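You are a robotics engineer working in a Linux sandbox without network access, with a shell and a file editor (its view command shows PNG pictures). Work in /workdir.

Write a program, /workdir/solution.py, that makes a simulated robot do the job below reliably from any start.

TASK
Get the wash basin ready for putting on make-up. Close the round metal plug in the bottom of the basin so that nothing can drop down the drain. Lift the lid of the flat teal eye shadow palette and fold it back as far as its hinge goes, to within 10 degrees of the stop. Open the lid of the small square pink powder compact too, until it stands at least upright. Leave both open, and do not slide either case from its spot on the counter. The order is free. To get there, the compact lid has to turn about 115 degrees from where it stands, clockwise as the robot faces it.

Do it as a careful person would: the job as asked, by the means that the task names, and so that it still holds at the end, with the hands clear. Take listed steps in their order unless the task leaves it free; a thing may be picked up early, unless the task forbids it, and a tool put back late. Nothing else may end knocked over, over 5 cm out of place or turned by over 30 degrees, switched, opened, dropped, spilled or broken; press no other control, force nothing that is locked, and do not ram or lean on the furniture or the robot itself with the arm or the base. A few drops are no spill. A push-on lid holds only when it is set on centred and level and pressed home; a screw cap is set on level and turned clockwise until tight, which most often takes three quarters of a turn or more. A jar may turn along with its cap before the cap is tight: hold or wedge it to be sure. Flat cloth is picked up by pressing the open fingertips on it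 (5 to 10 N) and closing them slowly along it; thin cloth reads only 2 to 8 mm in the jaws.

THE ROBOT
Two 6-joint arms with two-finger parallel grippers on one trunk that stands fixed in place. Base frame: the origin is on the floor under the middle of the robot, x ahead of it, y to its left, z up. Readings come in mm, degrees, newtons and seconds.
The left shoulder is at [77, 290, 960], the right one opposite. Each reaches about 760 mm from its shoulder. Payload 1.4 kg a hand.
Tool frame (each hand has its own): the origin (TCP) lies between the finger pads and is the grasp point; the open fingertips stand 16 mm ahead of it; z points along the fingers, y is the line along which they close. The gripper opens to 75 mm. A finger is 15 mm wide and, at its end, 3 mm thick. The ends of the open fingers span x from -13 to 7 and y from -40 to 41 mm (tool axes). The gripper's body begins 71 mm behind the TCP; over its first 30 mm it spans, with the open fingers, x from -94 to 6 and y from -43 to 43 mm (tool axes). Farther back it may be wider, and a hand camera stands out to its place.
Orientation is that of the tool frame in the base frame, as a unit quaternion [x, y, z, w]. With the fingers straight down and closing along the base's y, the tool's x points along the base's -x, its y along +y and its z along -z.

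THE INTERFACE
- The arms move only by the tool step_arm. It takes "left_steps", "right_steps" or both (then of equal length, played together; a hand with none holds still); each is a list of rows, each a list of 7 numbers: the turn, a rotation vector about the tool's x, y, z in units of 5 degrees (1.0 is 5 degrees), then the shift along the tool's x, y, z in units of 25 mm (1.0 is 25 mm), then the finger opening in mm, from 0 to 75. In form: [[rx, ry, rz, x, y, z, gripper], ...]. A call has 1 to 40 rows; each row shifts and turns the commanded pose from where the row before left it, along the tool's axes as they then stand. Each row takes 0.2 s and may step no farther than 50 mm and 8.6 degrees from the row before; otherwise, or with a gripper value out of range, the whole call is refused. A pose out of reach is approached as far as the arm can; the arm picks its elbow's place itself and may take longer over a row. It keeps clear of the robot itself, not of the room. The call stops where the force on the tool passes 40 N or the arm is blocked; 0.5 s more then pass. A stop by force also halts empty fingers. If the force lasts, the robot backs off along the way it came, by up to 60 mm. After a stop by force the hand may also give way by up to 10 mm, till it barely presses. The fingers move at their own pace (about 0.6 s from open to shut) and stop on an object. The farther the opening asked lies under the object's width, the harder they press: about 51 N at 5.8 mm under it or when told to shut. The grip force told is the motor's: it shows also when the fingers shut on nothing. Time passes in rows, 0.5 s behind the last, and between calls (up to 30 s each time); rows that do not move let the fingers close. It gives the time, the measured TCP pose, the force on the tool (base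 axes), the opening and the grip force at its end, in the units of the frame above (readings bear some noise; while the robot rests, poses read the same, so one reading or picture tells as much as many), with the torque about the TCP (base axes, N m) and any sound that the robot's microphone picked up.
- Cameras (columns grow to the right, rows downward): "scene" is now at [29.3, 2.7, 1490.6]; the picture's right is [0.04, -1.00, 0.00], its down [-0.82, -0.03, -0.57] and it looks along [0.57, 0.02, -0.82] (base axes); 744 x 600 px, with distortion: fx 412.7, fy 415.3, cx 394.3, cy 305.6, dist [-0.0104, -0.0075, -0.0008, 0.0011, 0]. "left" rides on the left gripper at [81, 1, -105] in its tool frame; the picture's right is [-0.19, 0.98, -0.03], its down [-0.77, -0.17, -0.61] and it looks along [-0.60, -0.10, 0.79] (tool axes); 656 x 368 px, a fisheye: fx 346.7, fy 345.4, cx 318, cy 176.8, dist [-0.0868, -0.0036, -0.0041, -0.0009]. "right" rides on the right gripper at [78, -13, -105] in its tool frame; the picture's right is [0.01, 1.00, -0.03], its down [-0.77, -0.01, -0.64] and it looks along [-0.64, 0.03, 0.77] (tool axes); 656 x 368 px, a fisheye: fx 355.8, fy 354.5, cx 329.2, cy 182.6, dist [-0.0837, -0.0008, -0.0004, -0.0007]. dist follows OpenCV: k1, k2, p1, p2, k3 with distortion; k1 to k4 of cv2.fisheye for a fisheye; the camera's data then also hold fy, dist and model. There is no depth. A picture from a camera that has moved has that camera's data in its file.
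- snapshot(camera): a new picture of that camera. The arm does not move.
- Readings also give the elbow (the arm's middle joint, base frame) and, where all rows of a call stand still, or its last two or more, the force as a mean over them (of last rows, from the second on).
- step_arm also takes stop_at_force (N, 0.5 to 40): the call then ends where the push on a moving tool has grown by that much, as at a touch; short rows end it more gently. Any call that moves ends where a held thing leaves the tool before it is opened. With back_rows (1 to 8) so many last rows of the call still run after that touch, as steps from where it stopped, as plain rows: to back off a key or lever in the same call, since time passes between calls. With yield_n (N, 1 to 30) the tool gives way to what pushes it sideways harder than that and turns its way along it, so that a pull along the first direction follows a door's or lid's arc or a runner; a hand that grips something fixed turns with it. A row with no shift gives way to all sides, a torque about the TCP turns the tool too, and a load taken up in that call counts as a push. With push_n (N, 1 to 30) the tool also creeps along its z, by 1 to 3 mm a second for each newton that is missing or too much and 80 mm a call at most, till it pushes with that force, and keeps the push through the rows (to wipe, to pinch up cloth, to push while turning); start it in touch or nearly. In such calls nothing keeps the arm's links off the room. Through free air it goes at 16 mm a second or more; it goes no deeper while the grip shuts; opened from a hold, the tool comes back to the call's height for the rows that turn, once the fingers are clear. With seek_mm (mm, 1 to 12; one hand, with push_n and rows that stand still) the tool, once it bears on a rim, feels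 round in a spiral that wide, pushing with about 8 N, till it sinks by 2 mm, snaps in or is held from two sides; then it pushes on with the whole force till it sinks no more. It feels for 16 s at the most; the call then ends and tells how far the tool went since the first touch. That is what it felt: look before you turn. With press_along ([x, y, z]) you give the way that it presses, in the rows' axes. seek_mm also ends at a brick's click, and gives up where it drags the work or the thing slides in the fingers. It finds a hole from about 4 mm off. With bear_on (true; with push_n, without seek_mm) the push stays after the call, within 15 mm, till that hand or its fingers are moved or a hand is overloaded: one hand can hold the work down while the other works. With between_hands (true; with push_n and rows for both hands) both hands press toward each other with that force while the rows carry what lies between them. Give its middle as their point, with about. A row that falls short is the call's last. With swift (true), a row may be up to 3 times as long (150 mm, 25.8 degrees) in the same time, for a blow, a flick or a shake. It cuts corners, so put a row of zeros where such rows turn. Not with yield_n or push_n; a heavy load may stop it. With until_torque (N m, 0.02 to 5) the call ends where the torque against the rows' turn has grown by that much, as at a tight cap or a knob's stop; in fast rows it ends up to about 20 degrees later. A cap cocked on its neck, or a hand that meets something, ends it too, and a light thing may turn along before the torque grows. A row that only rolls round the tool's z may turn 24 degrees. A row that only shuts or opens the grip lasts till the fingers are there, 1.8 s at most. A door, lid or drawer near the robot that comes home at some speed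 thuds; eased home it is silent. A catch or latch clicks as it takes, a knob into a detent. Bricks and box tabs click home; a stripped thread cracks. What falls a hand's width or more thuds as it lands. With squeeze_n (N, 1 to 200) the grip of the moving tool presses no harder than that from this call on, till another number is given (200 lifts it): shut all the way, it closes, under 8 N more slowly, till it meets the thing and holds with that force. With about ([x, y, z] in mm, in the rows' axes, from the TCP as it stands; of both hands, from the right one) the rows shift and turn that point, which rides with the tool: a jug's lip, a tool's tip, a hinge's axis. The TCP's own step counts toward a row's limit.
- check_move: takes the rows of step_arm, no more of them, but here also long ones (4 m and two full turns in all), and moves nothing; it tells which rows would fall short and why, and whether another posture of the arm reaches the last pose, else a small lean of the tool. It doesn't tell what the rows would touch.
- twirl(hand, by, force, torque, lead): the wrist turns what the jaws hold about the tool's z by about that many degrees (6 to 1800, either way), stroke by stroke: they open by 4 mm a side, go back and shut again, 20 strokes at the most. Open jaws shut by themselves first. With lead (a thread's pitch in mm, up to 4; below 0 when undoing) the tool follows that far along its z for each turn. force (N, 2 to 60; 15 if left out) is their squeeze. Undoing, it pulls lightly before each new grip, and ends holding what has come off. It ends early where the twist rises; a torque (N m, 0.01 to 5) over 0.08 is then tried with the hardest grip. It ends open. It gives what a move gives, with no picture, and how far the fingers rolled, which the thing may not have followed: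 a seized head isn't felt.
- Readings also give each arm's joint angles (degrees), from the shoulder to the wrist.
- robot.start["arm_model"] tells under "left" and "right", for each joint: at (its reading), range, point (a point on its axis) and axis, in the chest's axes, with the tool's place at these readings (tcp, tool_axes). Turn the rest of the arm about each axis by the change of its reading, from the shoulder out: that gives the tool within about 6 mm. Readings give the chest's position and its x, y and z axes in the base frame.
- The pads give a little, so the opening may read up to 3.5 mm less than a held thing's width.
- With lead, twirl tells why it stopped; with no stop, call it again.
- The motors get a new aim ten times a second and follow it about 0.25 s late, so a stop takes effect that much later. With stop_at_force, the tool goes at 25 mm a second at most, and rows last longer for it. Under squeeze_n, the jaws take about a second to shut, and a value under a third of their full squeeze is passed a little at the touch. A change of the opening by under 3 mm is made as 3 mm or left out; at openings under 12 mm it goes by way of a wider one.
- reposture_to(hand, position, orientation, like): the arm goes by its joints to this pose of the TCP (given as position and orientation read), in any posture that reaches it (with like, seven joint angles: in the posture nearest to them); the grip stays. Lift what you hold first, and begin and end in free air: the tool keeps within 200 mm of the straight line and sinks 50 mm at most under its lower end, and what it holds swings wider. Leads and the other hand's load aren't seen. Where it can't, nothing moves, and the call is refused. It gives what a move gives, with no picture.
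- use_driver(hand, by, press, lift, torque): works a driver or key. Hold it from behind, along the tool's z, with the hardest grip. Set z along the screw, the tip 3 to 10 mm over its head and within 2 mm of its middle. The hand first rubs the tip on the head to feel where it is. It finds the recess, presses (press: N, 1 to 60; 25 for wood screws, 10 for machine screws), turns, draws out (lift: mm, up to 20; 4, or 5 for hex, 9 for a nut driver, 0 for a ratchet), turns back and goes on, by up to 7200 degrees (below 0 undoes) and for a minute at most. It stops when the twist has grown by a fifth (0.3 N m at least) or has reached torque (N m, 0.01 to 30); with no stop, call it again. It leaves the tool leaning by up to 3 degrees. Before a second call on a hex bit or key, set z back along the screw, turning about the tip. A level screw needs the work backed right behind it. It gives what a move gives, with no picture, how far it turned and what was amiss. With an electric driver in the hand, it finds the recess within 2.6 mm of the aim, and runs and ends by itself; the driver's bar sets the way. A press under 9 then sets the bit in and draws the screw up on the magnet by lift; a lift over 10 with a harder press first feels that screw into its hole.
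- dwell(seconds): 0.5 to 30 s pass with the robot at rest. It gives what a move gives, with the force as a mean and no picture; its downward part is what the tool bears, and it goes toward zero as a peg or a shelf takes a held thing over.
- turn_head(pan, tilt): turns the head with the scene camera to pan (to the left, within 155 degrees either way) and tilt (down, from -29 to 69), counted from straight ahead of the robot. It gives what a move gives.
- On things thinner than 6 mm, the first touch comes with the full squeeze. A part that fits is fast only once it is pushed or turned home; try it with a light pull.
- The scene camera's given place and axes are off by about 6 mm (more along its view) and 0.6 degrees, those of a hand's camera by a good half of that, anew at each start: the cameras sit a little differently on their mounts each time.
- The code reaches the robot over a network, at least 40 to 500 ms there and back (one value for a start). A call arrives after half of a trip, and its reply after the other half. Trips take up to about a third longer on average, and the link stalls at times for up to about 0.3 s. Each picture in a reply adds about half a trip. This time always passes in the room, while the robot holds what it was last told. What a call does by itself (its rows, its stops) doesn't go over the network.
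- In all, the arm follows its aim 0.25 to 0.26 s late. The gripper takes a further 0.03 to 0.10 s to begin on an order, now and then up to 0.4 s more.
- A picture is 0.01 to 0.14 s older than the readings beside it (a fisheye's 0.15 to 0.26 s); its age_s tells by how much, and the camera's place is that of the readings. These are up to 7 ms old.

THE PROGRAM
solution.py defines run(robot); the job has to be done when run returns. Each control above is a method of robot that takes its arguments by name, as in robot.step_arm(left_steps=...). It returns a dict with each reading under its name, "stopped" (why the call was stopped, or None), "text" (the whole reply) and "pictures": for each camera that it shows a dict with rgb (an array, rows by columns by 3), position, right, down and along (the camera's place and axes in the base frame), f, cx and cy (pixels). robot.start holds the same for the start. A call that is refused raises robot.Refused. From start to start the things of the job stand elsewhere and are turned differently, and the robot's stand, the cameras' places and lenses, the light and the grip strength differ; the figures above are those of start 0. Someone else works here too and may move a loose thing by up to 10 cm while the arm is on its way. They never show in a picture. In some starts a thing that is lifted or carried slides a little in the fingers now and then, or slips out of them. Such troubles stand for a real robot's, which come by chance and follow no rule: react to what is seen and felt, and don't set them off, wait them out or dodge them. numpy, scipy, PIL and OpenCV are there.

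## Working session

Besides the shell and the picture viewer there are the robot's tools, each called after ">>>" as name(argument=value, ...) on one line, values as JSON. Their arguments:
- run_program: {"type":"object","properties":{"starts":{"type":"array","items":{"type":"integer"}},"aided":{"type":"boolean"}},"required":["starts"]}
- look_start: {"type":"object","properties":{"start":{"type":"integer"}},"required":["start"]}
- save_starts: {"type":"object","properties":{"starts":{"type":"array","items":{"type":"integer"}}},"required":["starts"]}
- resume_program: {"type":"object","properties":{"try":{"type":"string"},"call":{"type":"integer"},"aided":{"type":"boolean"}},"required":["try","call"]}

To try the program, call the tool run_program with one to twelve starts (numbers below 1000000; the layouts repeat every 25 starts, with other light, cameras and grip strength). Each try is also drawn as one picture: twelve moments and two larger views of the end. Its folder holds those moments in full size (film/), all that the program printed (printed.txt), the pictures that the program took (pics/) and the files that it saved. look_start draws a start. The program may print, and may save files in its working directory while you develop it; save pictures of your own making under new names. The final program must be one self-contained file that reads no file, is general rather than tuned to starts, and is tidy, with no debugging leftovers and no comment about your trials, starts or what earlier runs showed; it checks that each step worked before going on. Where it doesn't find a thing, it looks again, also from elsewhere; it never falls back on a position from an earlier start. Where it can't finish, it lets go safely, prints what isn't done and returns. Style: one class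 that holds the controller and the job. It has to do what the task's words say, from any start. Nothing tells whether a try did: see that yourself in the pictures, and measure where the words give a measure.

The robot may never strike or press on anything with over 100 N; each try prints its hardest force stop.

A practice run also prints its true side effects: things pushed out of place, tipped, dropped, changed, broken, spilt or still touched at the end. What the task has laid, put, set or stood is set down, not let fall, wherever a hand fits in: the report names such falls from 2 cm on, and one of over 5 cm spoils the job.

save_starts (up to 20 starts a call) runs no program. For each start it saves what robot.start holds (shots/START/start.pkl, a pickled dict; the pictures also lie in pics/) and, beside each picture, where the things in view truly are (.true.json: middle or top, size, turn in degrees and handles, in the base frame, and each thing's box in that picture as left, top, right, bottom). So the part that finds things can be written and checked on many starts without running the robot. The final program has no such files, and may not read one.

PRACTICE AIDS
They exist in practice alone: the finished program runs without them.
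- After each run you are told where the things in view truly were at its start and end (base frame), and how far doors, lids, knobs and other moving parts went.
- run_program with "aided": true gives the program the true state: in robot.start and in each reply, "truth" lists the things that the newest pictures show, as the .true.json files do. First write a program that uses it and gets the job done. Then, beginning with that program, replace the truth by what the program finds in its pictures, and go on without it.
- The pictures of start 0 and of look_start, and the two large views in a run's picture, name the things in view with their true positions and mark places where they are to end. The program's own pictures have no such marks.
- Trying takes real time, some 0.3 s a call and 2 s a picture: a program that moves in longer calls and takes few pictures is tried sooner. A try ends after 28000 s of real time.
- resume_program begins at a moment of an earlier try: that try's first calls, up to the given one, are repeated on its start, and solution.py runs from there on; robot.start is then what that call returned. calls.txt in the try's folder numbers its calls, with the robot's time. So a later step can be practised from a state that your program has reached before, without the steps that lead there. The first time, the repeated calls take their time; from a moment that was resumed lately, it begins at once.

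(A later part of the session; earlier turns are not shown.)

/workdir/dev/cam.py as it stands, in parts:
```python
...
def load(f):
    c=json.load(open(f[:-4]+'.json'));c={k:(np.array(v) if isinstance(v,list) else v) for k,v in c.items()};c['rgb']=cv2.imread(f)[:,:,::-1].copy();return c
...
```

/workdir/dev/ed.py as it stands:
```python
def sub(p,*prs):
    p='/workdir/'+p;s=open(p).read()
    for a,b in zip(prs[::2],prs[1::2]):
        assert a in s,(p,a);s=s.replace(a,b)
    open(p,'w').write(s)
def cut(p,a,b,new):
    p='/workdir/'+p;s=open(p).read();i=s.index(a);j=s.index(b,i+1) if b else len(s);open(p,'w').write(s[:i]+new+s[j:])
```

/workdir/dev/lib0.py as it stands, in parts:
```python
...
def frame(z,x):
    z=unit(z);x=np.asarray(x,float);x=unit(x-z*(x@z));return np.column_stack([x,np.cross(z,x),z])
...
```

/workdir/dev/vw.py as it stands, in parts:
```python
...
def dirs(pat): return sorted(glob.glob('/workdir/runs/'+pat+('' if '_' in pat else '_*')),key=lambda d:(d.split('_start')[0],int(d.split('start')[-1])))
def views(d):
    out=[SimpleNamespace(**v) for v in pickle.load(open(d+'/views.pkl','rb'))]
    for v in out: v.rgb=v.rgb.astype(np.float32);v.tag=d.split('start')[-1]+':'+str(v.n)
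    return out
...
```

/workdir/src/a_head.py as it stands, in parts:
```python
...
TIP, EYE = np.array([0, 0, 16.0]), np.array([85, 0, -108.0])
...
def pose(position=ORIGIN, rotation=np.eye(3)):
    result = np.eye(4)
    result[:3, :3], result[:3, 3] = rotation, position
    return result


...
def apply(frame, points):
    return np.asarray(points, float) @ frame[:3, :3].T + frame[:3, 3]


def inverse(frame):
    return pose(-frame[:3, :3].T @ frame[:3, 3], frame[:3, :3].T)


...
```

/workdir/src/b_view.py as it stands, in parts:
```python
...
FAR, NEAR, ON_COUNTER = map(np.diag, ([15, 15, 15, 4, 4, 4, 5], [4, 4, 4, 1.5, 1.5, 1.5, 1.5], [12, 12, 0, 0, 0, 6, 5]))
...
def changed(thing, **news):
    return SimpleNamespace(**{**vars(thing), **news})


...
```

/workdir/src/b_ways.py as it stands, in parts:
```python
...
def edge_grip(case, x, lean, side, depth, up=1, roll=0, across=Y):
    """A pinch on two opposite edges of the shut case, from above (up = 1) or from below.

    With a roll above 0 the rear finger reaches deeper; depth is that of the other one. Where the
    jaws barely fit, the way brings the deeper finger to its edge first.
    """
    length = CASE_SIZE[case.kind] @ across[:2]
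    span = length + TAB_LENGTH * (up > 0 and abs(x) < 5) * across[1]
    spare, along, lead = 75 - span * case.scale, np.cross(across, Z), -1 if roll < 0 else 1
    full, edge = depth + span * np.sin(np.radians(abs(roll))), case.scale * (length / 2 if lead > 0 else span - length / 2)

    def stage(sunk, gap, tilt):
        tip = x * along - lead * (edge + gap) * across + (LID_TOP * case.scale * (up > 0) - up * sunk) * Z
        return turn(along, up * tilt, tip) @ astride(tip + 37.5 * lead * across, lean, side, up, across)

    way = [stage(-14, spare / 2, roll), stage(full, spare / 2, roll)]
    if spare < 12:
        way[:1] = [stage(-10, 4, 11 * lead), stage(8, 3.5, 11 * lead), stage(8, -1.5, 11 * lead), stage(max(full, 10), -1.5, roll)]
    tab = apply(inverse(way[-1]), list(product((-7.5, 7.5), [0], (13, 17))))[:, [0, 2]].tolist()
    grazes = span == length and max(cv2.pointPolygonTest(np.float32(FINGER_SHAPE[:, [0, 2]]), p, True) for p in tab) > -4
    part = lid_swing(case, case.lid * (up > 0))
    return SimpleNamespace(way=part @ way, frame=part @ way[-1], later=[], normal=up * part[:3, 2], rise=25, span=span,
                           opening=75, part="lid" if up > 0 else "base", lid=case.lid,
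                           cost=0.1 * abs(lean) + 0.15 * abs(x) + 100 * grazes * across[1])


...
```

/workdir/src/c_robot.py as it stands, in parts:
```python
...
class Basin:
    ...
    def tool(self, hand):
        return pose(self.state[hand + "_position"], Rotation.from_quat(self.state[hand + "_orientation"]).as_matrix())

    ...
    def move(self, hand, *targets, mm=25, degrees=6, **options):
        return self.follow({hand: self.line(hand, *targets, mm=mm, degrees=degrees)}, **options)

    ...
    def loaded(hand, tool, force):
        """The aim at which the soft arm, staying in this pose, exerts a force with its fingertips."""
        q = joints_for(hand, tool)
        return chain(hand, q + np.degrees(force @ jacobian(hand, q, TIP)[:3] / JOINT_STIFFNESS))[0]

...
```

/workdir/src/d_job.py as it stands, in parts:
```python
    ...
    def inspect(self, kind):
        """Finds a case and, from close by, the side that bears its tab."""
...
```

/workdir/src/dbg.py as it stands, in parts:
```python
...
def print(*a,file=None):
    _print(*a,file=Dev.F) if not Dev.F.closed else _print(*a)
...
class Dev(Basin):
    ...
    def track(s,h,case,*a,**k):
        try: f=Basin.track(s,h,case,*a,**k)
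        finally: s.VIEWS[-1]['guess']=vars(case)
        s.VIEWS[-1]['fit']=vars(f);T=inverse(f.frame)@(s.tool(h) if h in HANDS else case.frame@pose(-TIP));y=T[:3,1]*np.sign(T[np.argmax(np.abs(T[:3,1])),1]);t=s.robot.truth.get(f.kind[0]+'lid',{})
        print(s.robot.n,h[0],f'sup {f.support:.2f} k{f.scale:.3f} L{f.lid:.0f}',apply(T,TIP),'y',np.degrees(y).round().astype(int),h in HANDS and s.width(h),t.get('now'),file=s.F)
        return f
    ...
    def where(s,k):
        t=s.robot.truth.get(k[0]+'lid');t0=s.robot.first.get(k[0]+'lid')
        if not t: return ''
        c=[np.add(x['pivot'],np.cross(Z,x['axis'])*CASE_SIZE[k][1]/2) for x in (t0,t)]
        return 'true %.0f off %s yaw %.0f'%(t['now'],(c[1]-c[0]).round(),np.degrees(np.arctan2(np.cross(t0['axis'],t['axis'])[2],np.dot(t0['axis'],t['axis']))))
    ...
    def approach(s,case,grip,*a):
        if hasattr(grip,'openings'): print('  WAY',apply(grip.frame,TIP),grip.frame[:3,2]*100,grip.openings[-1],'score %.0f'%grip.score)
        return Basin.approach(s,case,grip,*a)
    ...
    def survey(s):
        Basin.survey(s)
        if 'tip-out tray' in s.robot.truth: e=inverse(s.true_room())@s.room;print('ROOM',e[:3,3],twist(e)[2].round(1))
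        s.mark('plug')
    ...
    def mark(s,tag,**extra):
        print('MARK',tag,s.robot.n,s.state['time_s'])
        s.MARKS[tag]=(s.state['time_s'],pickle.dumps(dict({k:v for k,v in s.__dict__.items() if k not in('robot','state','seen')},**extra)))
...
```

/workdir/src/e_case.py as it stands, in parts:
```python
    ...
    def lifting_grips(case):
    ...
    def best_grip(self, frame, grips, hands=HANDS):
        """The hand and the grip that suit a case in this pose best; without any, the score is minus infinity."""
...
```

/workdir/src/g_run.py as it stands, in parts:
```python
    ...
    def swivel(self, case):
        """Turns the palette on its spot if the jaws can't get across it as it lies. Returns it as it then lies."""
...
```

```bash
cd /workdir && sed -n '/MARK palette/,$p' runs/069_start4/track.txt | cut -c1-110 | head -48; python - <<'E'
import pickle
s=pickle.load(open('/workdir/shots/4/start.pkl','rb'))
print([k for k in s]);print(s['arm_model']['left'].keys() if isinstance(s['arm_model']['left'],dict) else '')
print([ (pickle.load(open('/workdir/shots/%d/start.pkl'%i,'rb'))['left_gripper_width']) for i in range(25)])
E
```

```text
MARK palette 187 356.9
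190 l sup 0.63 k1.069 L0 [ 31.1 -46.   86.1] y [ 50  22 -18] 75.0 -0.0
TAKE palette left [-59.5  -0.4  12.2] [ 86.6   3.5 -49.9] score -2
194 l sup 0.87 k1.069 L0 [-124.5    8.6   61.2] y [-1 56 10] 75.0 -0.0
196 l sup 0.96 k1.069 L0 [-112.    -9.2   62.4] y [ 0 56 11] 75.0 -0.0
198 l sup 0.71 k1.069 L0 [-81.7  -6.   52.7] y [ 0 56 11] 75.0 -0.0
201 l sup 0.53 k1.069 L0 [-60.   -5.6  41.5] y [-1 56 11] 75.0 -0.0
204 l sup 0.82 k1.069 L0 [-62.9  -7.4  23.7] y [ 1 56 10] 75.0 -0.0
208 l sup 0.91 k1.069 L0 [-57.5  -1.8  26.8] y [-1 56 11] 75.0 -0.0
212 l sup 0.76 k1.069 L0 [-58.6  -1.6  20.8] y [ 2 57  5] 75.0 -0.0
216 l sup 0.54 k1.069 L0 [-58.5  -3.5  39.7] y [ 0 56 10] 75.0 -0.0
220 l sup 0.58 k1.069 L0 [-57.   -3.6  26.3] y [-1 56 11] 75.0 -0.0
224 l sup 0.83 k1.069 L0 [-60.9  -3.5  25.3] y [-1 56 12] 75.0 -0.0
228 l sup 0.81 k1.069 L0 [-56.8  -0.6  21.5] y [ 0 57  5] 75.0 -0.0
232 l sup 0.60 k1.069 L0 [-56.4  -3.4  40.1] y [-1 56 11] 75.0 -0.0
234 l sup 0.88 k1.069 L0 [-56.3  -5.9  25.1] y [ 0 56 11] 75.0 -0.0
238 l sup 0.83 k1.069 L0 [-58.7  -1.9  26.2] y [ 0 56 12] 75.0 -0.0
242 l sup 0.84 k1.069 L0 [-57.5  -0.4  21.2] y [ 0 57  5] 75.0 -0.0
246 l sup 0.59 k1.069 L0 [-58.3  -4.   39.3] y [ 0 56 11] 75.0 -0.0
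250 l sup 0.88 k1.069 L0 [-58.3  -4.9  24.5] y [-1 56 11] 75.0 -0.0
254 l sup 0.86 k1.069 L0 [-60.6  -1.8  25.9] y [-1 56 12] 75.0 -0.0
Trying again: opening the palette, as the left fingers don't get round the palette.
MARK palette 258 468.4
261 l sup 0.70 k1.070 L0 [ 50.7 -30.7  81. ] y [ 35  38 -26] 75.0 -0.0
TAKE palette left [-59.6  -1.   14.3] [ 78.8   8.6 -61. ] score -49
265 l sup 0.97 k1.070 L0 [-109.7   10.1   61.5] y [-1 56 10] 75.0 -0.0
267 l sup 0.97 k1.070 L0 [-104.6  -10.3   64.5] y [ 0 56 11] 75.0 -0.0
269 l sup 0.97 k1.070 L0 [-77.   -6.1  52.5] y [ 0 56 11] 75.0 -0.0
271 l sup 0.97 k1.070 L0 [-61.6  -5.4  42.4] y [ 0 56 11] 75.0 -0.0
273 l sup 0.59 k1.070 L0 [-61.2  -4.6  23.6] y [-2 56 11] 75.0 -0.0
277 l sup 0.57 k1.070 L0 [-62.2  -2.2  22.8] y [-1 56 13] 75.0 -0.0
281 l sup 0.60 k1.070 L0 [-58.5  -1.2  19. ] y [-1 57  9] 75.0 -0.0
285 l sup 0.61 k1.070 L0 [-56.7  -1.2  19.3] y [-1 57  9] 75.0 -0.0
Trying again: opening the palette, as the left hand has missed the palette.
MARK palette 290 522.9
293 l sup 0.89 k1.068 L0 [-81.1  19.2 127.6] y [33 39 26] 75.0 -0.0
TAKE palette left [-59.4  -1.   14.3] [ 86.6   7.  -49.5] score -119
297 l sup 0.89 k1.068 L0 [-117.4   11.3   64.5] y [-2 56 10] 75.0 -0.0
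299 l sup 0.89 k1.068 L0 [-112.4   -9.4   62.3] y [ 0 56 11] 75.0 -0.0
301 l sup 0.77 k1.068 L0 [-83.7  -7.   52.5] y [ 0 56 11] 75.0 -0.0
304 l sup 0.58 k1.068 L0 [-61.8  -4.6  40.9] y [ 0 56 11] 75.0 -0.0
308 l sup 0.89 k1.068 L0 [-60.9  -4.1  25.6] y [-1 56 11] 75.0 -0.0
312 l sup 0.82 k1.068 L0 [-60.7  -2.9  26. ] y [-1 56 13] 75.0 -0.0
316 l sup 0.80 k1.068 L0 [-62.3  -1.6  19.4] y [ 0 57  9] 75.0 -0.0
320 l sup 0.82 k1.068 L0 [-62.   -1.2  18.7] y [-1 56 10] 75.0 -0.0
Not done: opening the palette, as the left hand has missed the palette.
['stopped', 'text', 'time_s', 'left_position', 'left_orientation', 'left_contact_force', 'left_torque', 'left_gripper_width', 'left_finger_force', 'left_joint angles', 'left_elbow', 'right_position', 'right_orientation', 'right_contact_force', 'right_torque', 'right_gripper_width', 'right_finger_force', 'right_joint angles', 'right_elbow', 'chest position', 'chest axes', 'head pan, tilt', 'pictures', 'arm_model']
dict_keys(['at', 'range', 'point', 'axis', 'slides', 'tcp', 'tool_axes'])
[74.9, 75.0, 75.0, 74.9, 75.0, 74.9, 75.0, 75.1, 74.9, 74.9, 74.9, 75.1, 75.1, 75.0, 75.0, 75.0, 75.0, 75.0, 74.9, 74.9, 74.9, 75.0, 75.1, 75.0, 74.9]
```

```bash
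cd /workdir && cat > dev/a5.py <<'E'
exec(open('/workdir/dev/vw.py').read())
for d in dirs('067')+dirs('069')+dirs('070')+dirs('071')+dirs('074'):
    L=pickle.load(open(d+'/log.pkl','rb'))['log'];V=views(d);t=V[-1].truth;o=[]
    for a,b,c in zip(L,L[1:],L[2:]):
        if a['h']==b['h']==c['h'] and a['g']>74 and 45<b['g']<74.5 and 45<c['g']<74.5: o.append('%.1f/%.1f'%(b['g'],c['g']))
    print(d[-11:],[round(t[k]['size'][0]/w*x,1) for k,w,x in(('powder compact',60,55),('eye shadow palette',130,70)) if k in t],*o)
E
python dev/a5.py
```

```text
/067_start1 [55.9, 72.7] 60.4/59.8 55.3/54.9 61.7/61.2 72.2/71.7 72.4/72.1 72.2/71.7
/067_start8 [55.9, 65.7] 58.8/58.4 55.6/55.6 58.4/58.1 58.8/58.4 65.5/65.1 65.8/65.5 65.5/65.1
/067_start9 [57.8, 70.0] 62.9/62.4 57.4/57.1 60.5/60.0 69.6/69.6 72.0/72.0 69.6/69.4
/069_start0 [58.7, 69.5] 63.8/63.5 58.5/58.1 64.6/64.2 69.9/69.9 69.5/69.2 69.2/69.2
/069_start2 [55.9, 66.8] 60.8/60.5 55.8/55.5 61.5/61.2 66.2/65.8 66.5/66.0 66.2/66.0
/069_start4 [52.2, 74.8] 56.9/56.5 51.9/51.4 57.8/57.3
/069_start6 [59.6, 69.5] 61.7/61.5 58.8/58.6 61.5/61.1 69.9/69.7 69.5/69.3 69.5/69.3 69.3/69.1
/069_start7 [55.0, 65.7] 59.4/59.1 54.8/54.3 57.2/56.7 65.1/64.5 65.9/65.6 65.1/64.8
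069_start10 [54.1, 68.4] 59.3/58.5 58.1/58.1 61.9/61.2 60.0/59.7 58.9/58.5 57.4/56.6 58.1/57.8 68.0/67.6 69.2/68.4 68.0/67.6
/070_start0 [58.7, 69.5] 63.8/63.5 58.1/58.1 61.2/60.8 69.2/68.8 69.2/69.2 69.2/68.8
070_start10 [54.1, 68.4] 59.3/58.5 54.3/54.0 59.3/58.9 68.0/67.6 69.2/68.8 68.0/67.6 68.0/67.6
070_start12 [52.2, 71.1] 55.1/54.5 54.7/54.4 52.0/51.7 54.4/54.0 74.3/74.3 74.3/74.3 70.7/70.4 70.7/70.4 70.7/70.4
070_start13 [54.1, 71.6] 56.8/56.3 53.5/53.1 56.4/55.9 71.5/71.3 73.6/73.1 71.3/70.8 71.3/70.8
070_start14 [54.1, 65.2] 74.1/73.6 73.6/73.2 73.6/73.5 59.1/58.7 53.8/53.6 56.6/56.2 65.0/64.7 65.1/64.7 64.8/64.5
070_start15 [56.8, 67.8] 61.9/61.6 57.0/56.7 59.4/58.9 67.6/67.3 67.8/67.3 67.3/67.0
071_start18 [53.2, 73.8] 72.8/72.8
071_start23 [55.9, 75.4]
/074_start5 [56.8, 71.6] 71.6/71.6 71.3/71.0 71.6/71.3
074_start24 [58.7, 68.4] 68.2/67.5 68.2/67.8 68.2/67.8
```

```bash
cd /workdir && cat > /tmp/e.py <<'E'
exec(open('/workdir/dev/ed.py').read())
sub('src/b_ways.py','''    tab = apply(inverse(way[-1])''','''    if spare < 2.5:
        way[3:5] = [stage(3.5 + 1.3 * tilt, -2.5, tilt * lead) for tilt in (6, 3.5, 1.5)] + [stage(6, -1.5, 0), stage(full, 0, roll / 4)]
    tab = apply(inverse(way[-1])''')
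E
python /tmp/e.py; cat > dev/j9.py <<'E'
def job(b):
    b.survey()
    case=b.swivel(b.inspect('palette'))
    grip=b.best_grip(case.frame,b.lifting_grips(case));h=grip.hand
    print('GRIP',apply(grip.frame,TIP),grip.frame[:3,2]*100,grip.score)
    b.mark('grip',args=(case,grip))
    grip=changed(grip,way=grip.way[:-2])
    case=b.approach(case,grip);print(b.where('palette'))
    T=b.tool(h)
    for f in (3,8):
        b.move(h,*[b.loaded(h,T,-f*Z)]*2,mm=5);case=b.track(h,case,NEAR)
    b.move(h,*[b.loaded(h,b.tool(h),-2*Z)]*2,mm=5)
    print(b.grip(h,60,squeeze_n=20),b.grip(h,0,squeeze_n=200));case=b.track(h,case,NEAR)
    f=inverse(b.tool(h))@case.frame
    b.move(h,pose(30*Z)@b.tool(h),mm=5);b.track(h,changed(case,frame=b.tool(h)@f),FAR);print(b.where('palette'))
E
src/mk j9
```

```text
(no output)
```

>>> run_program(starts=[4,23], aided=true)

```text
start 4: the program ran to its end; ended at 83 s after 64 calls; force stops 0; side effects: palette/lid is still touched; picture: runs/075_start4/film.png
truly, at the start (base frame, mm): basin stopper middle [586.0, -1.0, 710.0], slid to 14.0 (shut 0.0, open 14.0); compact lid middle [631.0, 307.0, 824.0], turned to -0.0 degrees (shut 0.0, open 115.0); compact lid middle [320.0, -63.0, 822.0], turned to -0.0 degrees (shut 0.0, open 115.0); body lotion pump middle [171.0, -654.0, 954.0], slid to -0.0 (shut 0.0, open 12.0); framed picture middle [230.0, -708.0, 930.0], turned -130.0 degrees; body lotion bottle middle [179.0, -653.0, 849.0], turned -142.0 degrees; sprayer trigger middle [316.0, -438.0, 695.0], turned to -0.0 degrees (shut 0.0, open 9.0); bidet sprayer middle [349.0, -453.0, 674.0], turned 140.0 degrees; flush lever middle [193.0, -456.0, 695.0], turned to -0.0 degrees (shut 0.0, open 32.0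); bath soap box middle [573.0, -279.0, 1065.0], turned -130.0 degrees; soap pump middle [527.0, -197.0, 982.0], slid to -0.0 (shut 0.0, open 12.0); soap bottle middle [524.0, -204.0, 885.0], turned -150.0 degrees; powder compact middle [320.0, -62.0, 813.0], turned -5.0 degrees; tip-out tray middle [458.0, 160.0, 675.0], turned to -0.0 degrees (shut 0.0, open 40.0); tank lid middle [166.0, -664.0, 748.0], turned 140.0 degrees; eye shadow palette middle [631.0, 307.0, 814.0], turned 149.0 degrees
truly, at the end (base frame, mm): basin stopper middle [586.0, -1.0, 710.0], slid to 14.0 (shut 0.0, open 14.0); compact lid middle [625.0, 313.0, 830.0], turned to 0.0 degrees (shut 0.0, open 115.0); compact lid middle [320.0, -63.0, 822.0], turned to -0.0 degrees (shut 0.0, open 115.0); eye shadow palette middle [625.0, 313.0, 820.0], turned 149.0 degrees; tip-out tray middle [458.0, 160.0, 675.0], turned to -0.0 degrees (shut 0.0, open 40.0); fan switch middle [634.0, 392.0, 1203.0], turned to -0.0 degrees (shut 0.0, open 50.0); bathroom light switch middle [594.0, 426.0, 1212.0], turned to 50.0 degrees (shut 0.0, open 50.0); toothbrush middle [656.0, -214.0, 1140.0], turned -40.0 degrees; bath soap box middle [573.0, -279.0, 1065.0], turned -130.0 degrees; small rubber duck middle [609.0, -221.0, 1068.0], turned -160.0 degrees; soap pump middle [527.0, -197.0, 982.0], slid to -0.0 (shut 0.0, open 12.0); right mirror door middle [533.0, -259.0, 1738.0], slid to 0.0 (shut 0.0, open 225.0)
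truly, parts that move: basin stopper slides from 0 (shut) to 14 (open) mm: 14 at the start, 14 to 14 on the way, 14 at the end; compact lid turns from 0 (shut) to 115 (open) degrees: -0 at the start, -0 to -0 on the way, -0 at the end; compact lid turns from 0 (shut) to 115 (open) degrees: -0 at the start, -0 to -0 on the way, -0 at the end; body lotion pump slides from 0 (shut) to 12 (open) mm: -0 at the start, -0 to -0 on the way, -0 at the end; sprayer trigger turns from 0 (shut) to 9 (open) degrees: -0 at the start, -0 to -0 on the way, -0 at the end; flush lever turns from 0 (shut) to 32 (open) degrees: -0 at the start, -0 to -0 on the way, -0 at the end; soap pump slides from 0 (shut) to 12 (open) mm: -0 at the start, -0 to -0 on the way, -0 at the end; tip-out tray turns from 0 (shut) to 40 (open) degrees: -0 at the start, -0 to -0 on the way, -0 at the end

start 23: the program ran to its end; ended at 180 s after 115 calls; force stops 0; side effects: palette was pushed out of place; picture: runs/075_start23/film.png
truly, at the start (base frame, mm): basin stopper middle [700.0, 42.0, 709.0], slid to 14.0 (shut 0.0, open 14.0); compact lid middle [638.0, 289.0, 824.0], turned to -0.0 degrees (shut 0.0, open 115.0); compact lid middle [705.0, -204.0, 821.0], turned to -0.0 degrees (shut 0.0, open 115.0); bathroom light switch middle [456.0, 392.0, 1211.0], turned to 50.0 degrees (shut 0.0, open 50.0); fan switch middle [508.0, 388.0, 1201.0], turned to -0.0 degrees (shut 0.0, open 50.0); tip-out tray middle [501.0, 97.0, 673.0], turned to -0.0 degrees (shut 0.0, open 40.0)
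truly, at the end (base frame, mm): basin stopper middle [700.0, 42.0, 709.0], slid to 14.0 (shut 0.0, open 14.0); compact lid middle [641.0, 298.0, 824.0], turned to -0.0 degrees (shut 0.0, open 115.0); compact lid middle [705.0, -204.0, 821.0], turned to -0.0 degrees (shut 0.0, open 115.0); eye shadow palette middle [641.0, 297.0, 814.0], turned -124.0 degrees; tip-out tray middle [501.0, 97.0, 673.0], turned to -0.0 degrees (shut 0.0, open 40.0); hot basin tap middle [854.0, 56.0, 855.0], turned to 0.0 degrees (shut 0.0, open 120.0); drain lift rod middle [867.0, 0.0, 877.0], slid to -0.0 (shut 0.0, open 20.0); fan switch middle [508.0, 388.0, 1201.0], turned to -0.0 degrees (shut 0.0, open 50.0); cold basin tap middle [846.0, -53.0, 855.0], turned to 0.0 degrees (shut 0.0, open 120.0); bathroom light switch middle [456.0, 392.0, 1211.0], turned to 50.0 degrees (shut 0.0, open 50.0); soap bottle middle [795.0, -152.0, 883.0], turned -107.0 degrees
truly, parts that move: basin stopper slides from 0 (shut) to 14 (open) mm: 14 at the start, 14 to 14 on the way, 14 at the end; compact lid turns from 0 (shut) to 115 (open) degrees: -0 at the start, -0 to -0 on the way, -0 at the end; compact lid turns from 0 (shut) to 115 (open) degrees: -0 at the start, -0 to -0 on the way, -0 at the end; bathroom light switch turns from 0 (shut) to 50 (open) degrees: 50 at the start, 50 to 50 on the way, 50 at the end; fan switch turns from 0 (shut) to 50 (open) degrees: -0 at the start, -0 to -0 on the way, -0 at the end; tip-out tray turns from 0 (shut) to 40 (open) degrees: -0 at the start, -0 to -0 on the way, -0 at the end; compact lid turns from 0 (shut) to 115 (open) degrees: -0 at the start, -0 to -0 on the way, -0 at the end; hot basin tap turns from 0 (shut) to 120 (open) degrees: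 0 at the start, 0 to 0 on the way, 0 at the end
```

```bash
cd /workdir && for s in 4 23; do grep -v ' sup ' runs/075_start$s/track.txt | sed '/GRIP/,$d' | uniq; sed -n '/GRIP/,$p' runs/075_start$s/track.txt; done
```

```text
ROOM [ 0.7 12.6 -7. ] 0.0
MARK plug 17 9.0
GRIP [-60.2  -0.3  10.3] [ 86.6   0.  -50. ] -5.298036017014084
MARK grip 22 22.2
24 l sup 0.92 k1.080 L0 [-127.8    8.2   63.3] y [-2 57  9] 75.0 -0.0
26 l sup 0.93 k1.080 L0 [-113.8   -9.8   62.5] y [ 0 56 11] 75.0 -0.0
28 l sup 0.59 k1.080 L0 [-83.7  -8.8  49.2] y [ 0 56 11] 75.0 -0.0
32 l sup 0.57 k1.080 L0 [-59.5  -5.6  43.5] y [ 0 56 11] 75.0 -0.0
34 l sup 0.85 k1.080 L0 [-60.3  -6.1  23.4] y [ 0 56 10] 75.0 -0.0
38 l sup 0.82 k1.080 L0 [-62.4  -2.9  26.2] y [ 0 56 11] 75.0 -0.0
42 l sup 0.83 k1.080 L0 [-62.1  -1.5  21.6] y [ 1 57  7] 75.0 -0.0
46 l sup 0.85 k1.080 L0 [-63.2  -1.1  22.1] y [-1 57  6] 75.0 -0.0
50 l sup 0.86 k1.080 L0 [-61.3  -0.9  23.7] y [ 1 57  2] 75.0 -0.0
54 l sup 0.82 k1.080 L0 [-61.4  -1.2  22.9] y [ 1 57  2] 75.0 -0.0
true -0 off [6. 7. 0.] yaw -1
56 l sup 0.83 k1.080 L0 [-61.5  -1.2  22.5] y [ 2 57  3] 75.0 -0.0
58 l sup 0.82 k1.080 L0 [-60.7  -0.3  20.4] y [ 1 57  3] 75.0 -0.0
74.4 74.0
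62 l sup 0.79 k1.080 L0 [-61.2  -0.3  19.7] y [ 1 57  2] 74.0 0.0
64 l sup 0.61 k1.080 L0 [-63.   -1.4  19.4] y [-2 57  2] 74.0 0.0
true 0 off [-6.  6.  8.] yaw 0
ROOM [ 8.7 10.8 -6. ] 0.1
MARK plug 17 8.7
AT [0. 0.] 0.0 true -0 off [0. 0. 0.] yaw 0
  PLAN 49 cost 24 [-70. -21.] to [ 3. 14.] 25.0
AT [0. 0.] 0.0 true -0 off [0. 0. 0.] yaw 0
  PLAN -59 cost 23 [56. 38.] to [19.  1.] -30.0
AT [32.  3.] -28.0 true -0 off [32.  3.  0.] yaw -28
  PLAN -29.0 cost 14 [-21. -37.] to [-2.  8.] -57.0
GRIP [-22.    0.2  10. ] [ 58.8  -1.4 -80.9] 11.500000000000002
MARK grip 73 122.9
75 l sup 0.99 k1.075 L0 [-87.    1.4  71.5] y [  0  56 -11] 75.0 -0.0
78 l sup 0.98 k1.075 L0 [-78.9   9.   67.9] y [  0  56 -11] 75.0 -0.0
80 l sup 0.99 k1.075 L0 [-49.6   8.2  51.6] y [  0  56 -11] 75.0 -0.0
84 l sup 1.00 k1.075 L0 [-22.9   3.6  42.1] y [  0  56 -11] 75.0 -0.0
86 l sup 0.77 k1.075 L0 [-22.7   5.3  22.9] y [  0  56 -11] 75.0 -0.0
89 l sup 0.75 k1.075 L0 [-22.1   1.7  22.6] y [  0  56 -12] 75.0 -0.0
93 l sup 0.75 k1.075 L0 [-20.4   1.   19.7] y [ 1 57 -7] 75.0 -0.0
97 l sup 0.70 k1.075 L0 [-19.7   0.6  20.2] y [ 3 57 -6] 75.0 -0.0
101 l sup 0.73 k1.075 L0 [-19.7   0.7  19.5] y [ 2 57 -7] 75.0 -0.0
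105 l sup 0.78 k1.075 L0 [-20.4   0.8  19.8] y [ 2 57 -8] 75.0 -0.0
true -0 off [1. 6. 0.] yaw -47
107 l sup 0.78 k1.075 L0 [-20.2   0.9  19.7] y [ 2 57 -8] 75.0 -0.0
109 l sup 0.75 k1.075 L0 [-20.3   0.9  19.4] y [ 2 57 -8] 75.0 -0.0
60.2 0.0
113 l sup 0.57 k1.075 L0 [-24.2  -8.6  24.7] y [-2 57  3] 0.0 -0.0
114 TEXT left hand out of reach, approached as far as the arm can: row 8 (row 8: the arm can't take that pose from this posture; short by 6.0 mm and 0.0 degree
115 l sup 0.96 k1.075 L0 [-26.3  -4.5  44. ] y [-2 57  4] 0.0 -0.0
true -0 off [2. 7. 1.] yaw -51
```

```bash
cd /workdir; wc -l src/*.py; cat src/mk; ls runs | tail -5
```

```text
  137 src/a_head.py
  371 src/b_view.py
  142 src/b_ways.py
  238 src/c_robot.py
   83 src/d_job.py
   87 src/dbg.py
  264 src/e_case.py
   54 src/f_plug.py
  169 src/g_run.py
 1545 total
#!/bin/sh
# mk job [run mark]
cd /workdir; cat src/[a-z]_*.py src/dbg.py dev/$1.py > solution.py
[ -n "$2" ] && python - $2 $3 <<'P'
import sys,glob,pickle
d=glob.glob('/workdir/runs/%s*'%sys.argv[1])[0]
t,s=pickle.load(open(d+'/log.pkl','rb'))['marks'][sys.argv[2]]
open('/workdir/solution.py','a').write('\nRESUME=%r\nFROM=%r\n'%(s,sys.argv[2]))
print(d,'call',[l.split()[0] for l in open(d+'/calls.txt') if l.split()[0].isdigit() and abs(float(l.split()[1])-t)<.06])
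P
exit 0
073_start18
074_start24
074_start5
075_start23
075_start4
```

```bash
cd /workdir; cat src/a_head.py src/b_ways.py
```

```text
"""Closes the basin's plug and opens the eye shadow palette and the powder compact.

Lengths are in mm, angles in degrees, poses are 4 x 4 matrices. A case's frame lies in the middle
of its underside: x along the hinge, y toward the tab, z up.
"""
from functools import cache
from itertools import accumulate, product
from types import SimpleNamespace

import cv2
import numpy as np
from scipy.optimize import least_squares
from scipy.spatial.transform import Rotation

X, Y, Z = np.eye(3)
ORIGIN = np.zeros(3)
HANDS = ("left", "right")
OTHER = {"left": "right", "right": "left"}
MIRROR = {"left": -1, "right": 1}
JOINT_RANGE = np.array([[-148, 173], [-88, 118], [2, 175], [-88, 88], [2, 178], [-118, 118]], float)
STRAIGHT_ELBOW = 13.8
JOINT_PLAY = np.array([0.17, 0.75, 0.18, 0.1, 0.06, 0.15])  # half the dead band that friction makes
JOINT_STIFFNESS = np.array([80, 80, 80, 10, 10, 10]) * 1000.0  # N mm per radian
MOST_LEAD = np.array([1.8, 2.6, 3, 2.8, 2, 2])
PARKED = np.array([12, -32, 97, 10, 70, 0.0])
TIP, EYE = np.array([0, 0, 16.0]), np.array([85, 0, -108.0])
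# Spheres (x, y, z, radius) round the gripper's body, the wrist and the camera, in the tool frame.
HAND_SPHERES = np.array([[x, y, z, 14] for x, z in ((-76, -72), (-8, -48), (-16, -76)) for y in (-46, 46)]
                        + [[-44, 0, -122, 32], [-44, 0, -166, 42], [42, 0, -112, 16], [*EYE, 22]], float)
FINGER_SPHERES = np.array([[x, y, z, r] for x, z, r in ((-3, 2, 14), (-22, -32, 24)) for y in (-38, 38)], float)
SHUT_FINGERS = np.array([[x, y * (3 + back / 10), 16 - back]
                         for back in range(0, 40, 2) for x in (6, -5 - 0.92 * back) for y in (-1, 1)])
FINGER_SHAPE = np.array([[6, 0, 16], [-5, 0, 16], [-85, 0, -71], [6, 0, -71.0]])


def unit(v):
    return np.asarray(v, float) / np.linalg.norm(v, axis=-1, keepdims=True)


def pose(position=ORIGIN, rotation=np.eye(3)):
    result = np.eye(4)
    result[:3, :3], result[:3, 3] = rotation, position
    return result


def turn(axis, degrees, about=ORIGIN):
    rotation = Rotation.from_rotvec(unit(axis) * np.radians(degrees)).as_matrix()
    return pose(about - rotation @ about, rotation)


def axes(z, x):
    """Rotation with this z axis and an x axis as near as can be to the one given."""
    z = unit(z)
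    x = unit(x - z * (x @ z))
    return np.column_stack([x, np.cross(z, x), z])


def apply(frame, points):
    return np.asarray(points, float) @ frame[:3, :3].T + frame[:3, 3]


def inverse(frame):
    return pose(-frame[:3, :3].T @ frame[:3, 3], frame[:3, :3].T)


def twist(frame):
    """The rotation vector of a pose, in degrees."""
    return np.degrees(Rotation.from_matrix(frame[:3, :3]).as_rotvec())


def nudge(x, about=ORIGIN):
    """Pose that turns by the rotation vector x[3:6] about a point and shifts by x[:3]."""
    rotation = Rotation.from_rotvec(np.radians(x[3:6])).as_matrix()
    return pose(x[:3] + about - rotation @ about, rotation)


def spin(index, radians):
    """Rotation about the x, y or z axis."""
    c, s = np.cos(radians), np.sin(radians)
    i, j = (index + 1) % 3, (index + 2) % 3
    result = np.eye(3)
    result[i, i], result[j, j], result[j, i], result[i, j] = c, c, s, -s
    return result


def from_box(points, low, high):
    return np.linalg.norm(np.maximum(0, np.maximum(np.subtract(low, points), points - high)), axis=-1)


def sphere_gap(first, second):
    return (np.linalg.norm(first[0][:, None] - second[0], axis=-1) - first[1][:, None] - second[1]).min()


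WRIST_TO_TOOL = pose([166.3, 0, -44], spin(1, np.pi / 2))


def shoulder(hand):
    return np.array([60, -300 * MIRROR[hand], 960.0])


def chain(hand, joints):
    """Forward kinematics: the tool's pose, and a point on and the axis of each joint."""
    s, q = MIRROR[hand], np.radians(joints)
    links = (([0, 0, 0], 2, s, 0), ([20, 0, 0], 1, 1, 0), ([0, 0, 264], 1, 1, np.pi / 2),
             ([245, 0, 60], 1, 1, 0), ([74, 0, 0], 2, -s, np.pi / 2), ([0, 0, 0], 0, s, 0))
    point, rotation, points, directions = shoulder(hand), np.eye(3), [], []
    for angle, (offset, index, sign, zero) in zip(q, links):
        point = point + rotation @ offset
        points.append(point)
        directions.append(sign * rotation[:, index])
        rotation = rotation @ spin(index, sign * (angle - zero))
    return pose(point, rotation) @ WRIST_TO_TOOL, np.array(points), np.array(directions)


def joints_for(hand, tool):
    """Inverse kinematics; the farther a pose lies out of reach, the more the elbow comes out overstretched."""
    s, wrist = MIRROR[hand], tool @ inverse(WRIST_TO_TOOL)
    w = wrist[:3, 3] - shoulder(hand)
    yaw = np.arctan2(w[1], w[0])
    local = spin(2, -yaw) @ wrist[:3, :3]
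    pitch, swing = np.arctan2(-local[2, 0], local[0, 0]), np.arcsin(np.clip(local[1, 0], -1, 1))
    rest = (spin(1, pitch) @ spin(2, swing)).T @ local
    out, up = np.hypot(w[0], w[1]) - 20 - 74 * np.cos(pitch), w[2] + 74 * np.sin(pitch)
    upper, fore = 264, np.hypot(245, 60)
    cosine = (out ** 2 + up ** 2 - upper ** 2 - fore ** 2) / (2 * upper * fore)
    bend = np.arccos(max(cosine, -1)) if cosine < 1 else -min(np.arccosh(cosine), 1.5)
    lift = np.arctan2(out, up) - np.arctan2(fore * np.sin(bend), upper + fore * np.cos(bend))
    elbow = bend + np.arctan2(60, 245)
    return np.degrees([s * yaw, lift, elbow, pitch - lift - elbow + np.pi / 2, np.pi / 2 - s * swing,
                       s * np.arctan2(rest[2, 1], rest[1, 1])])


def jacobian(hand, joints, point):
    """Motion of a tool point (mm per radian) and turn of the tool, for each joint."""
    tool, points, directions = chain(hand, joints)
    return np.vstack([np.cross(directions, apply(tool, point) - points).T, directions.T])



AJAR, TIPPED = 60, 4
DRAG_RADIUS = 46  # how far from the palette's middle the counter's friction acts
OPEN_ENOUGH = {"palette": 108, "compact": 94}


def case_spheres(case):
    """Spheres (x, y, z, radius) that cover a case."""
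    width, depth = CASE_SIZE[case.kind]
    base = np.array(list(product(np.linspace(12 - width / 2, width / 2 - 12, 4), (12 - depth / 2, depth / 2 - 12), [10]))) * case.scale
    return np.c_[apply(case.frame, np.vstack([base, apply(lid_swing(case, case.lid), base)])), np.full(16, 18)]


def finger_gap(first, second):
    """Distance between the fingers of two tool poses, as seen along the case's depth."""
    if abs(first[:3, 1] @ second[:3, 1]) < 0.5:
        return np.inf
    shapes = [apply(tool, FINGER_SHAPE)[:, [0, 2]] for tool in (first, second)]
    normals = unit(np.vstack([np.roll(shape, 1, 0) - shape for shape in shapes])) @ [[0, 1], [-1, 0]]
    a, b = (shape @ normals.T for shape in shapes)
    return np.maximum(a.min(0) - b.max(0), b.min(0) - a.max(0)).max()


def edge_grip(case, x, lean, side, depth, up=1, roll=0, across=Y):
    """A pinch on two opposite edges of the shut case, from above (up = 1) or from below.

    With a roll above 0 the rear finger reaches deeper; depth is that of the other one. Where the
    jaws barely fit, the way brings the deeper finger to its edge first.
    """
    length = CASE_SIZE[case.kind] @ across[:2]
    span = length + TAB_LENGTH * (up > 0 and abs(x) < 5) * across[1]
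    spare, along, lead = 75 - span * case.scale, np.cross(across, Z), -1 if roll < 0 else 1
    full, edge = depth + span * np.sin(np.radians(abs(roll))), case.scale * (length / 2 if lead > 0 else span - length / 2)

    def stage(sunk, gap, tilt):
        tip = x * along - lead * (edge + gap) * across + (LID_TOP * case.scale * (up > 0) - up * sunk) * Z
        return turn(along, up * tilt, tip) @ astride(tip + 37.5 * lead * across, lean, side, up, across)

    way = [stage(-14, spare / 2, roll), stage(full, spare / 2, roll)]
    if spare < 12:
        way[:1] = [stage(-10, 4, 11 * lead), stage(8, 3.5, 11 * lead), stage(8, -1.5, 11 * lead), stage(max(full, 10), -1.5, roll)]
    if spare < 2.5:
        way[3:5] = [stage(3.5 + 1.3 * tilt, -2.5, tilt * lead) for tilt in (6, 3.5, 1.5)] + [stage(6, -1.5, 0), stage(full, 0, roll / 4)]
    tab = apply(inverse(way[-1]), list(product((-7.5, 7.5), [0], (13, 17))))[:, [0, 2]].tolist()
    grazes = span == length and max(cv2.pointPolygonTest(np.float32(FINGER_SHAPE[:, [0, 2]]), p, True) for p in tab) > -4
    part = lid_swing(case, case.lid * (up > 0))
    return SimpleNamespace(way=part @ way, frame=part @ way[-1], later=[], normal=up * part[:3, 2], rise=25, span=span,
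                           opening=75, part="lid" if up > 0 else "base", lid=case.lid,
                           cost=0.1 * abs(lean) + 0.15 * abs(x) + 100 * grazes * across[1])


def face_grip(case, x, lean, side, lid):
    """A pinch on both faces of the lid when it stands at this angle."""
    front = CASE_SIZE[case.kind][1] * case.scale / 2
    edge = lid_swing(case, lid) @ pose([x, front, (HINGE_HEIGHT + LID_TOP) * case.scale / 2], spin(0, -np.pi / 2))
    way = [edge @ astride(-0.7 * front * Z, lean, side) @ pose(back * unit(EYE - TIP)) for back in (25, 0)]
    return SimpleNamespace(way=way, frame=way[-1], later=[], normal=edge[:3, 2], rise=-10, span=LID_TOP - HINGE_HEIGHT,
                           opening=40, part="faces", lid=lid, place=(x, lean, side), cost=0.1 * abs(lean) + 0.3 * abs(x))


def clamped(held, swing):
    """A case in the tool's frame with its lid flat between the jaws, and the changes still open to it."""
    lid = lid_swing(held, held.lid)
    normal = (held.frame @ lid)[:3, 2]
    frame = nudge(np.r_[ORIGIN, np.degrees(np.cross(normal, Y) * np.sign(normal[1]))]) @ held.frame
    frame[1, 3] -= apply(frame @ lid, Z * (HINGE_HEIGHT + LID_TOP) * held.scale / 2)[1]

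    def about(axis, point):
        return np.r_[np.radians(np.cross(axis, Z * BASE_TOP - point)), axis]

    pinch, spread = inverse(frame)[:3, 3], np.zeros((7, 7))
    spread[:3, :3] = lid[:3, :3] * [3, 3, 0.7]
    spread[:6, 3:6] = np.transpose([about(axis, pinch) for axis in (lid[:3, :3] * [0.5, 0.5, 2]).T])
    spread[:, 6] = np.r_[about(-swing * X, hinge(held)), swing]
    return changed(held, frame=frame), spread


def standing(case, stance, droop):
    """The motion that stands the case's lid at an angle to the counter, the base hanging down to its front edge."""
    front = Y * CASE_SIZE[case.kind][1] * case.scale / 2
    return turn(X, -droop, front) @ lid_swing(case, stance + droop - case.lid)


def lid_spread(case, x, lean, side, stance):
    """Shut fingertips that go in just over the base. As they part, one turns the lid back and the other keeps the base down."""
    rotation = face_grip(case, x, lean, side, stance).frame[:3, :3]
    end, slant = np.radians([STOP + 4 if case.kind == "palette" else STOP - 3, stance])
    sides = np.cos([end - slant, slant]) / np.sin(end)
    span = min(80, (CASE_SIZE[case.kind][1] * case.scale - 7) / sides.max())
    apart = spin(0, slant)[:, 2]
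    tip = hinge(case) + [x, span * sides[0], 1.5 + 5.5 * abs(rotation[2, 0])] + 3 * apart
    frame = pose(tip, rotation) @ pose(-TIP)
    before, openings = pose(12 * Z) @ frame, (span - 6) * np.array([0.35, 0.7, 1])
    return SimpleNamespace(way=[before @ pose(25 * unit(EYE - TIP)), before, frame], frame=frame, normal=Z, rise=10,
                           later=[pose(opening / 2 * apart) @ frame for opening in openings], openings=openings,
                           opening=0, part="none", cost=0.1 * abs(lean) + 0.3 * abs(x) + 0.7 * abs(stance - 56))


def lid_push(case, x, lean, side, stance, lever):
    """Shut fingertips that push the lid back from inside, while its own weight keeps the base down."""
    rotation = face_grip(case, x, lean, side, stance).frame[:3, :3]
    frame, *later = (pose(apply(lid_swing(case, angle), hinge(case) + [x, lever, 0]), rotation) @ pose(-TIP)
                     for angle in np.linspace(case.lid - np.degrees(10 / lever), STOP + np.degrees(2 / lever), 4))
    return SimpleNamespace(way=[frame @ pose(25 * unit(EYE - TIP)), frame], frame=frame, normal=Z, rise=10, later=later,
                           openings=[0] * 3, opening=0, part="none",
                           cost=0.1 * abs(lean) + 0.5 * abs(x) + 0.3 * max(0, stance + 25 - case.lid) + 45 - 0.4 * lever)


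def rim_pushes(case, degrees):
    """Pushes on the sides of a shut case that turn it by an angle, each about the pivot that friction gives it."""
    half = np.r_[CASE_SIZE[case.kind], 0] * case.scale / 2
    for (normal, share, rub), side in product(((Y, 0.8, 0), (Y, 0.55, 0.3), (Y, 0.3, 0.3), (X, 0.55, 0.85)), (1, -1)):
        outward, along = side * normal, np.sign(degrees) * side * np.cross(Z, normal)
        point, force = half * (outward + share * along) + LID_TOP * case.scale * Z, rub * along - outward
        pivot = np.cross(Z, force) * DRAG_RADIUS ** 2 / np.cross(point, force)[2]
        yield SimpleNamespace(point=point, outward=outward, pivot=pivot, degrees=degrees, motion=turn(Z, degrees, pivot))


def side_push(rotation, depth, point, outward, motions):
    """Shut fingertips that come down beside a point of the lid's rim and follow it through the case's motions."""
    fingers = SHUT_FINGERS @ rotation.T
    lowest = fingers[fingers[:, 2].argmin()]
    low = fingers[fingers[:, 2] < lowest[2] + depth - 1]
    touch = low[(low @ outward).argmin()]
    frame = pose(point - [*touch[:2], lowest[2] + depth], rotation)
    before, slant = pose((2 + depth / 3) * outward) @ frame, np.degrees(np.arccos(rotation[2] @ unit(EYE - TIP)))
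    return SimpleNamespace(way=[pose((depth + 12) * Z) @ before, before], frame=before, normal=Z, rise=20, opening=0, part="none",
                           later=[pose(apply(motion, point) - point) @ frame for motion in motions],
                           cost=0.3 * (lowest - touch) @ outward + 12 - depth + 0.05 * slant + 3 * max(0, slant - 72))


def stand_off(case, grip):
    """The pose before a grip's way in from which the camera sees the whole case, the fingers well clear of it."""
    start = grip.way[0]
    shifts = np.array(list(product(range(-60, 161, 10), [0], range(-160, 1, 10))), float)
    shifts = shifts[shifts @ start[:3, :3].T @ grip.normal >= grip.rise]
    points = apply(inverse(start), case_spheres(changed(case, frame=np.eye(4)))[:, :3]) - shifts[:, None]
    bearings = np.degrees(np.arctan2(EYE[0] - points[..., 0], points[..., 2] - EYE[2]))
    hidden = np.maximum(0, np.abs(bearings - 38) - 18).mean(1)
    near = np.maximum(0, 65 - np.linalg.norm((points - TIP)[..., ::2], axis=-1).min(1))
    return start @ pose(shifts[np.argmin(40 * hidden + 10 * near + np.linalg.norm(shifts, axis=1))])
```

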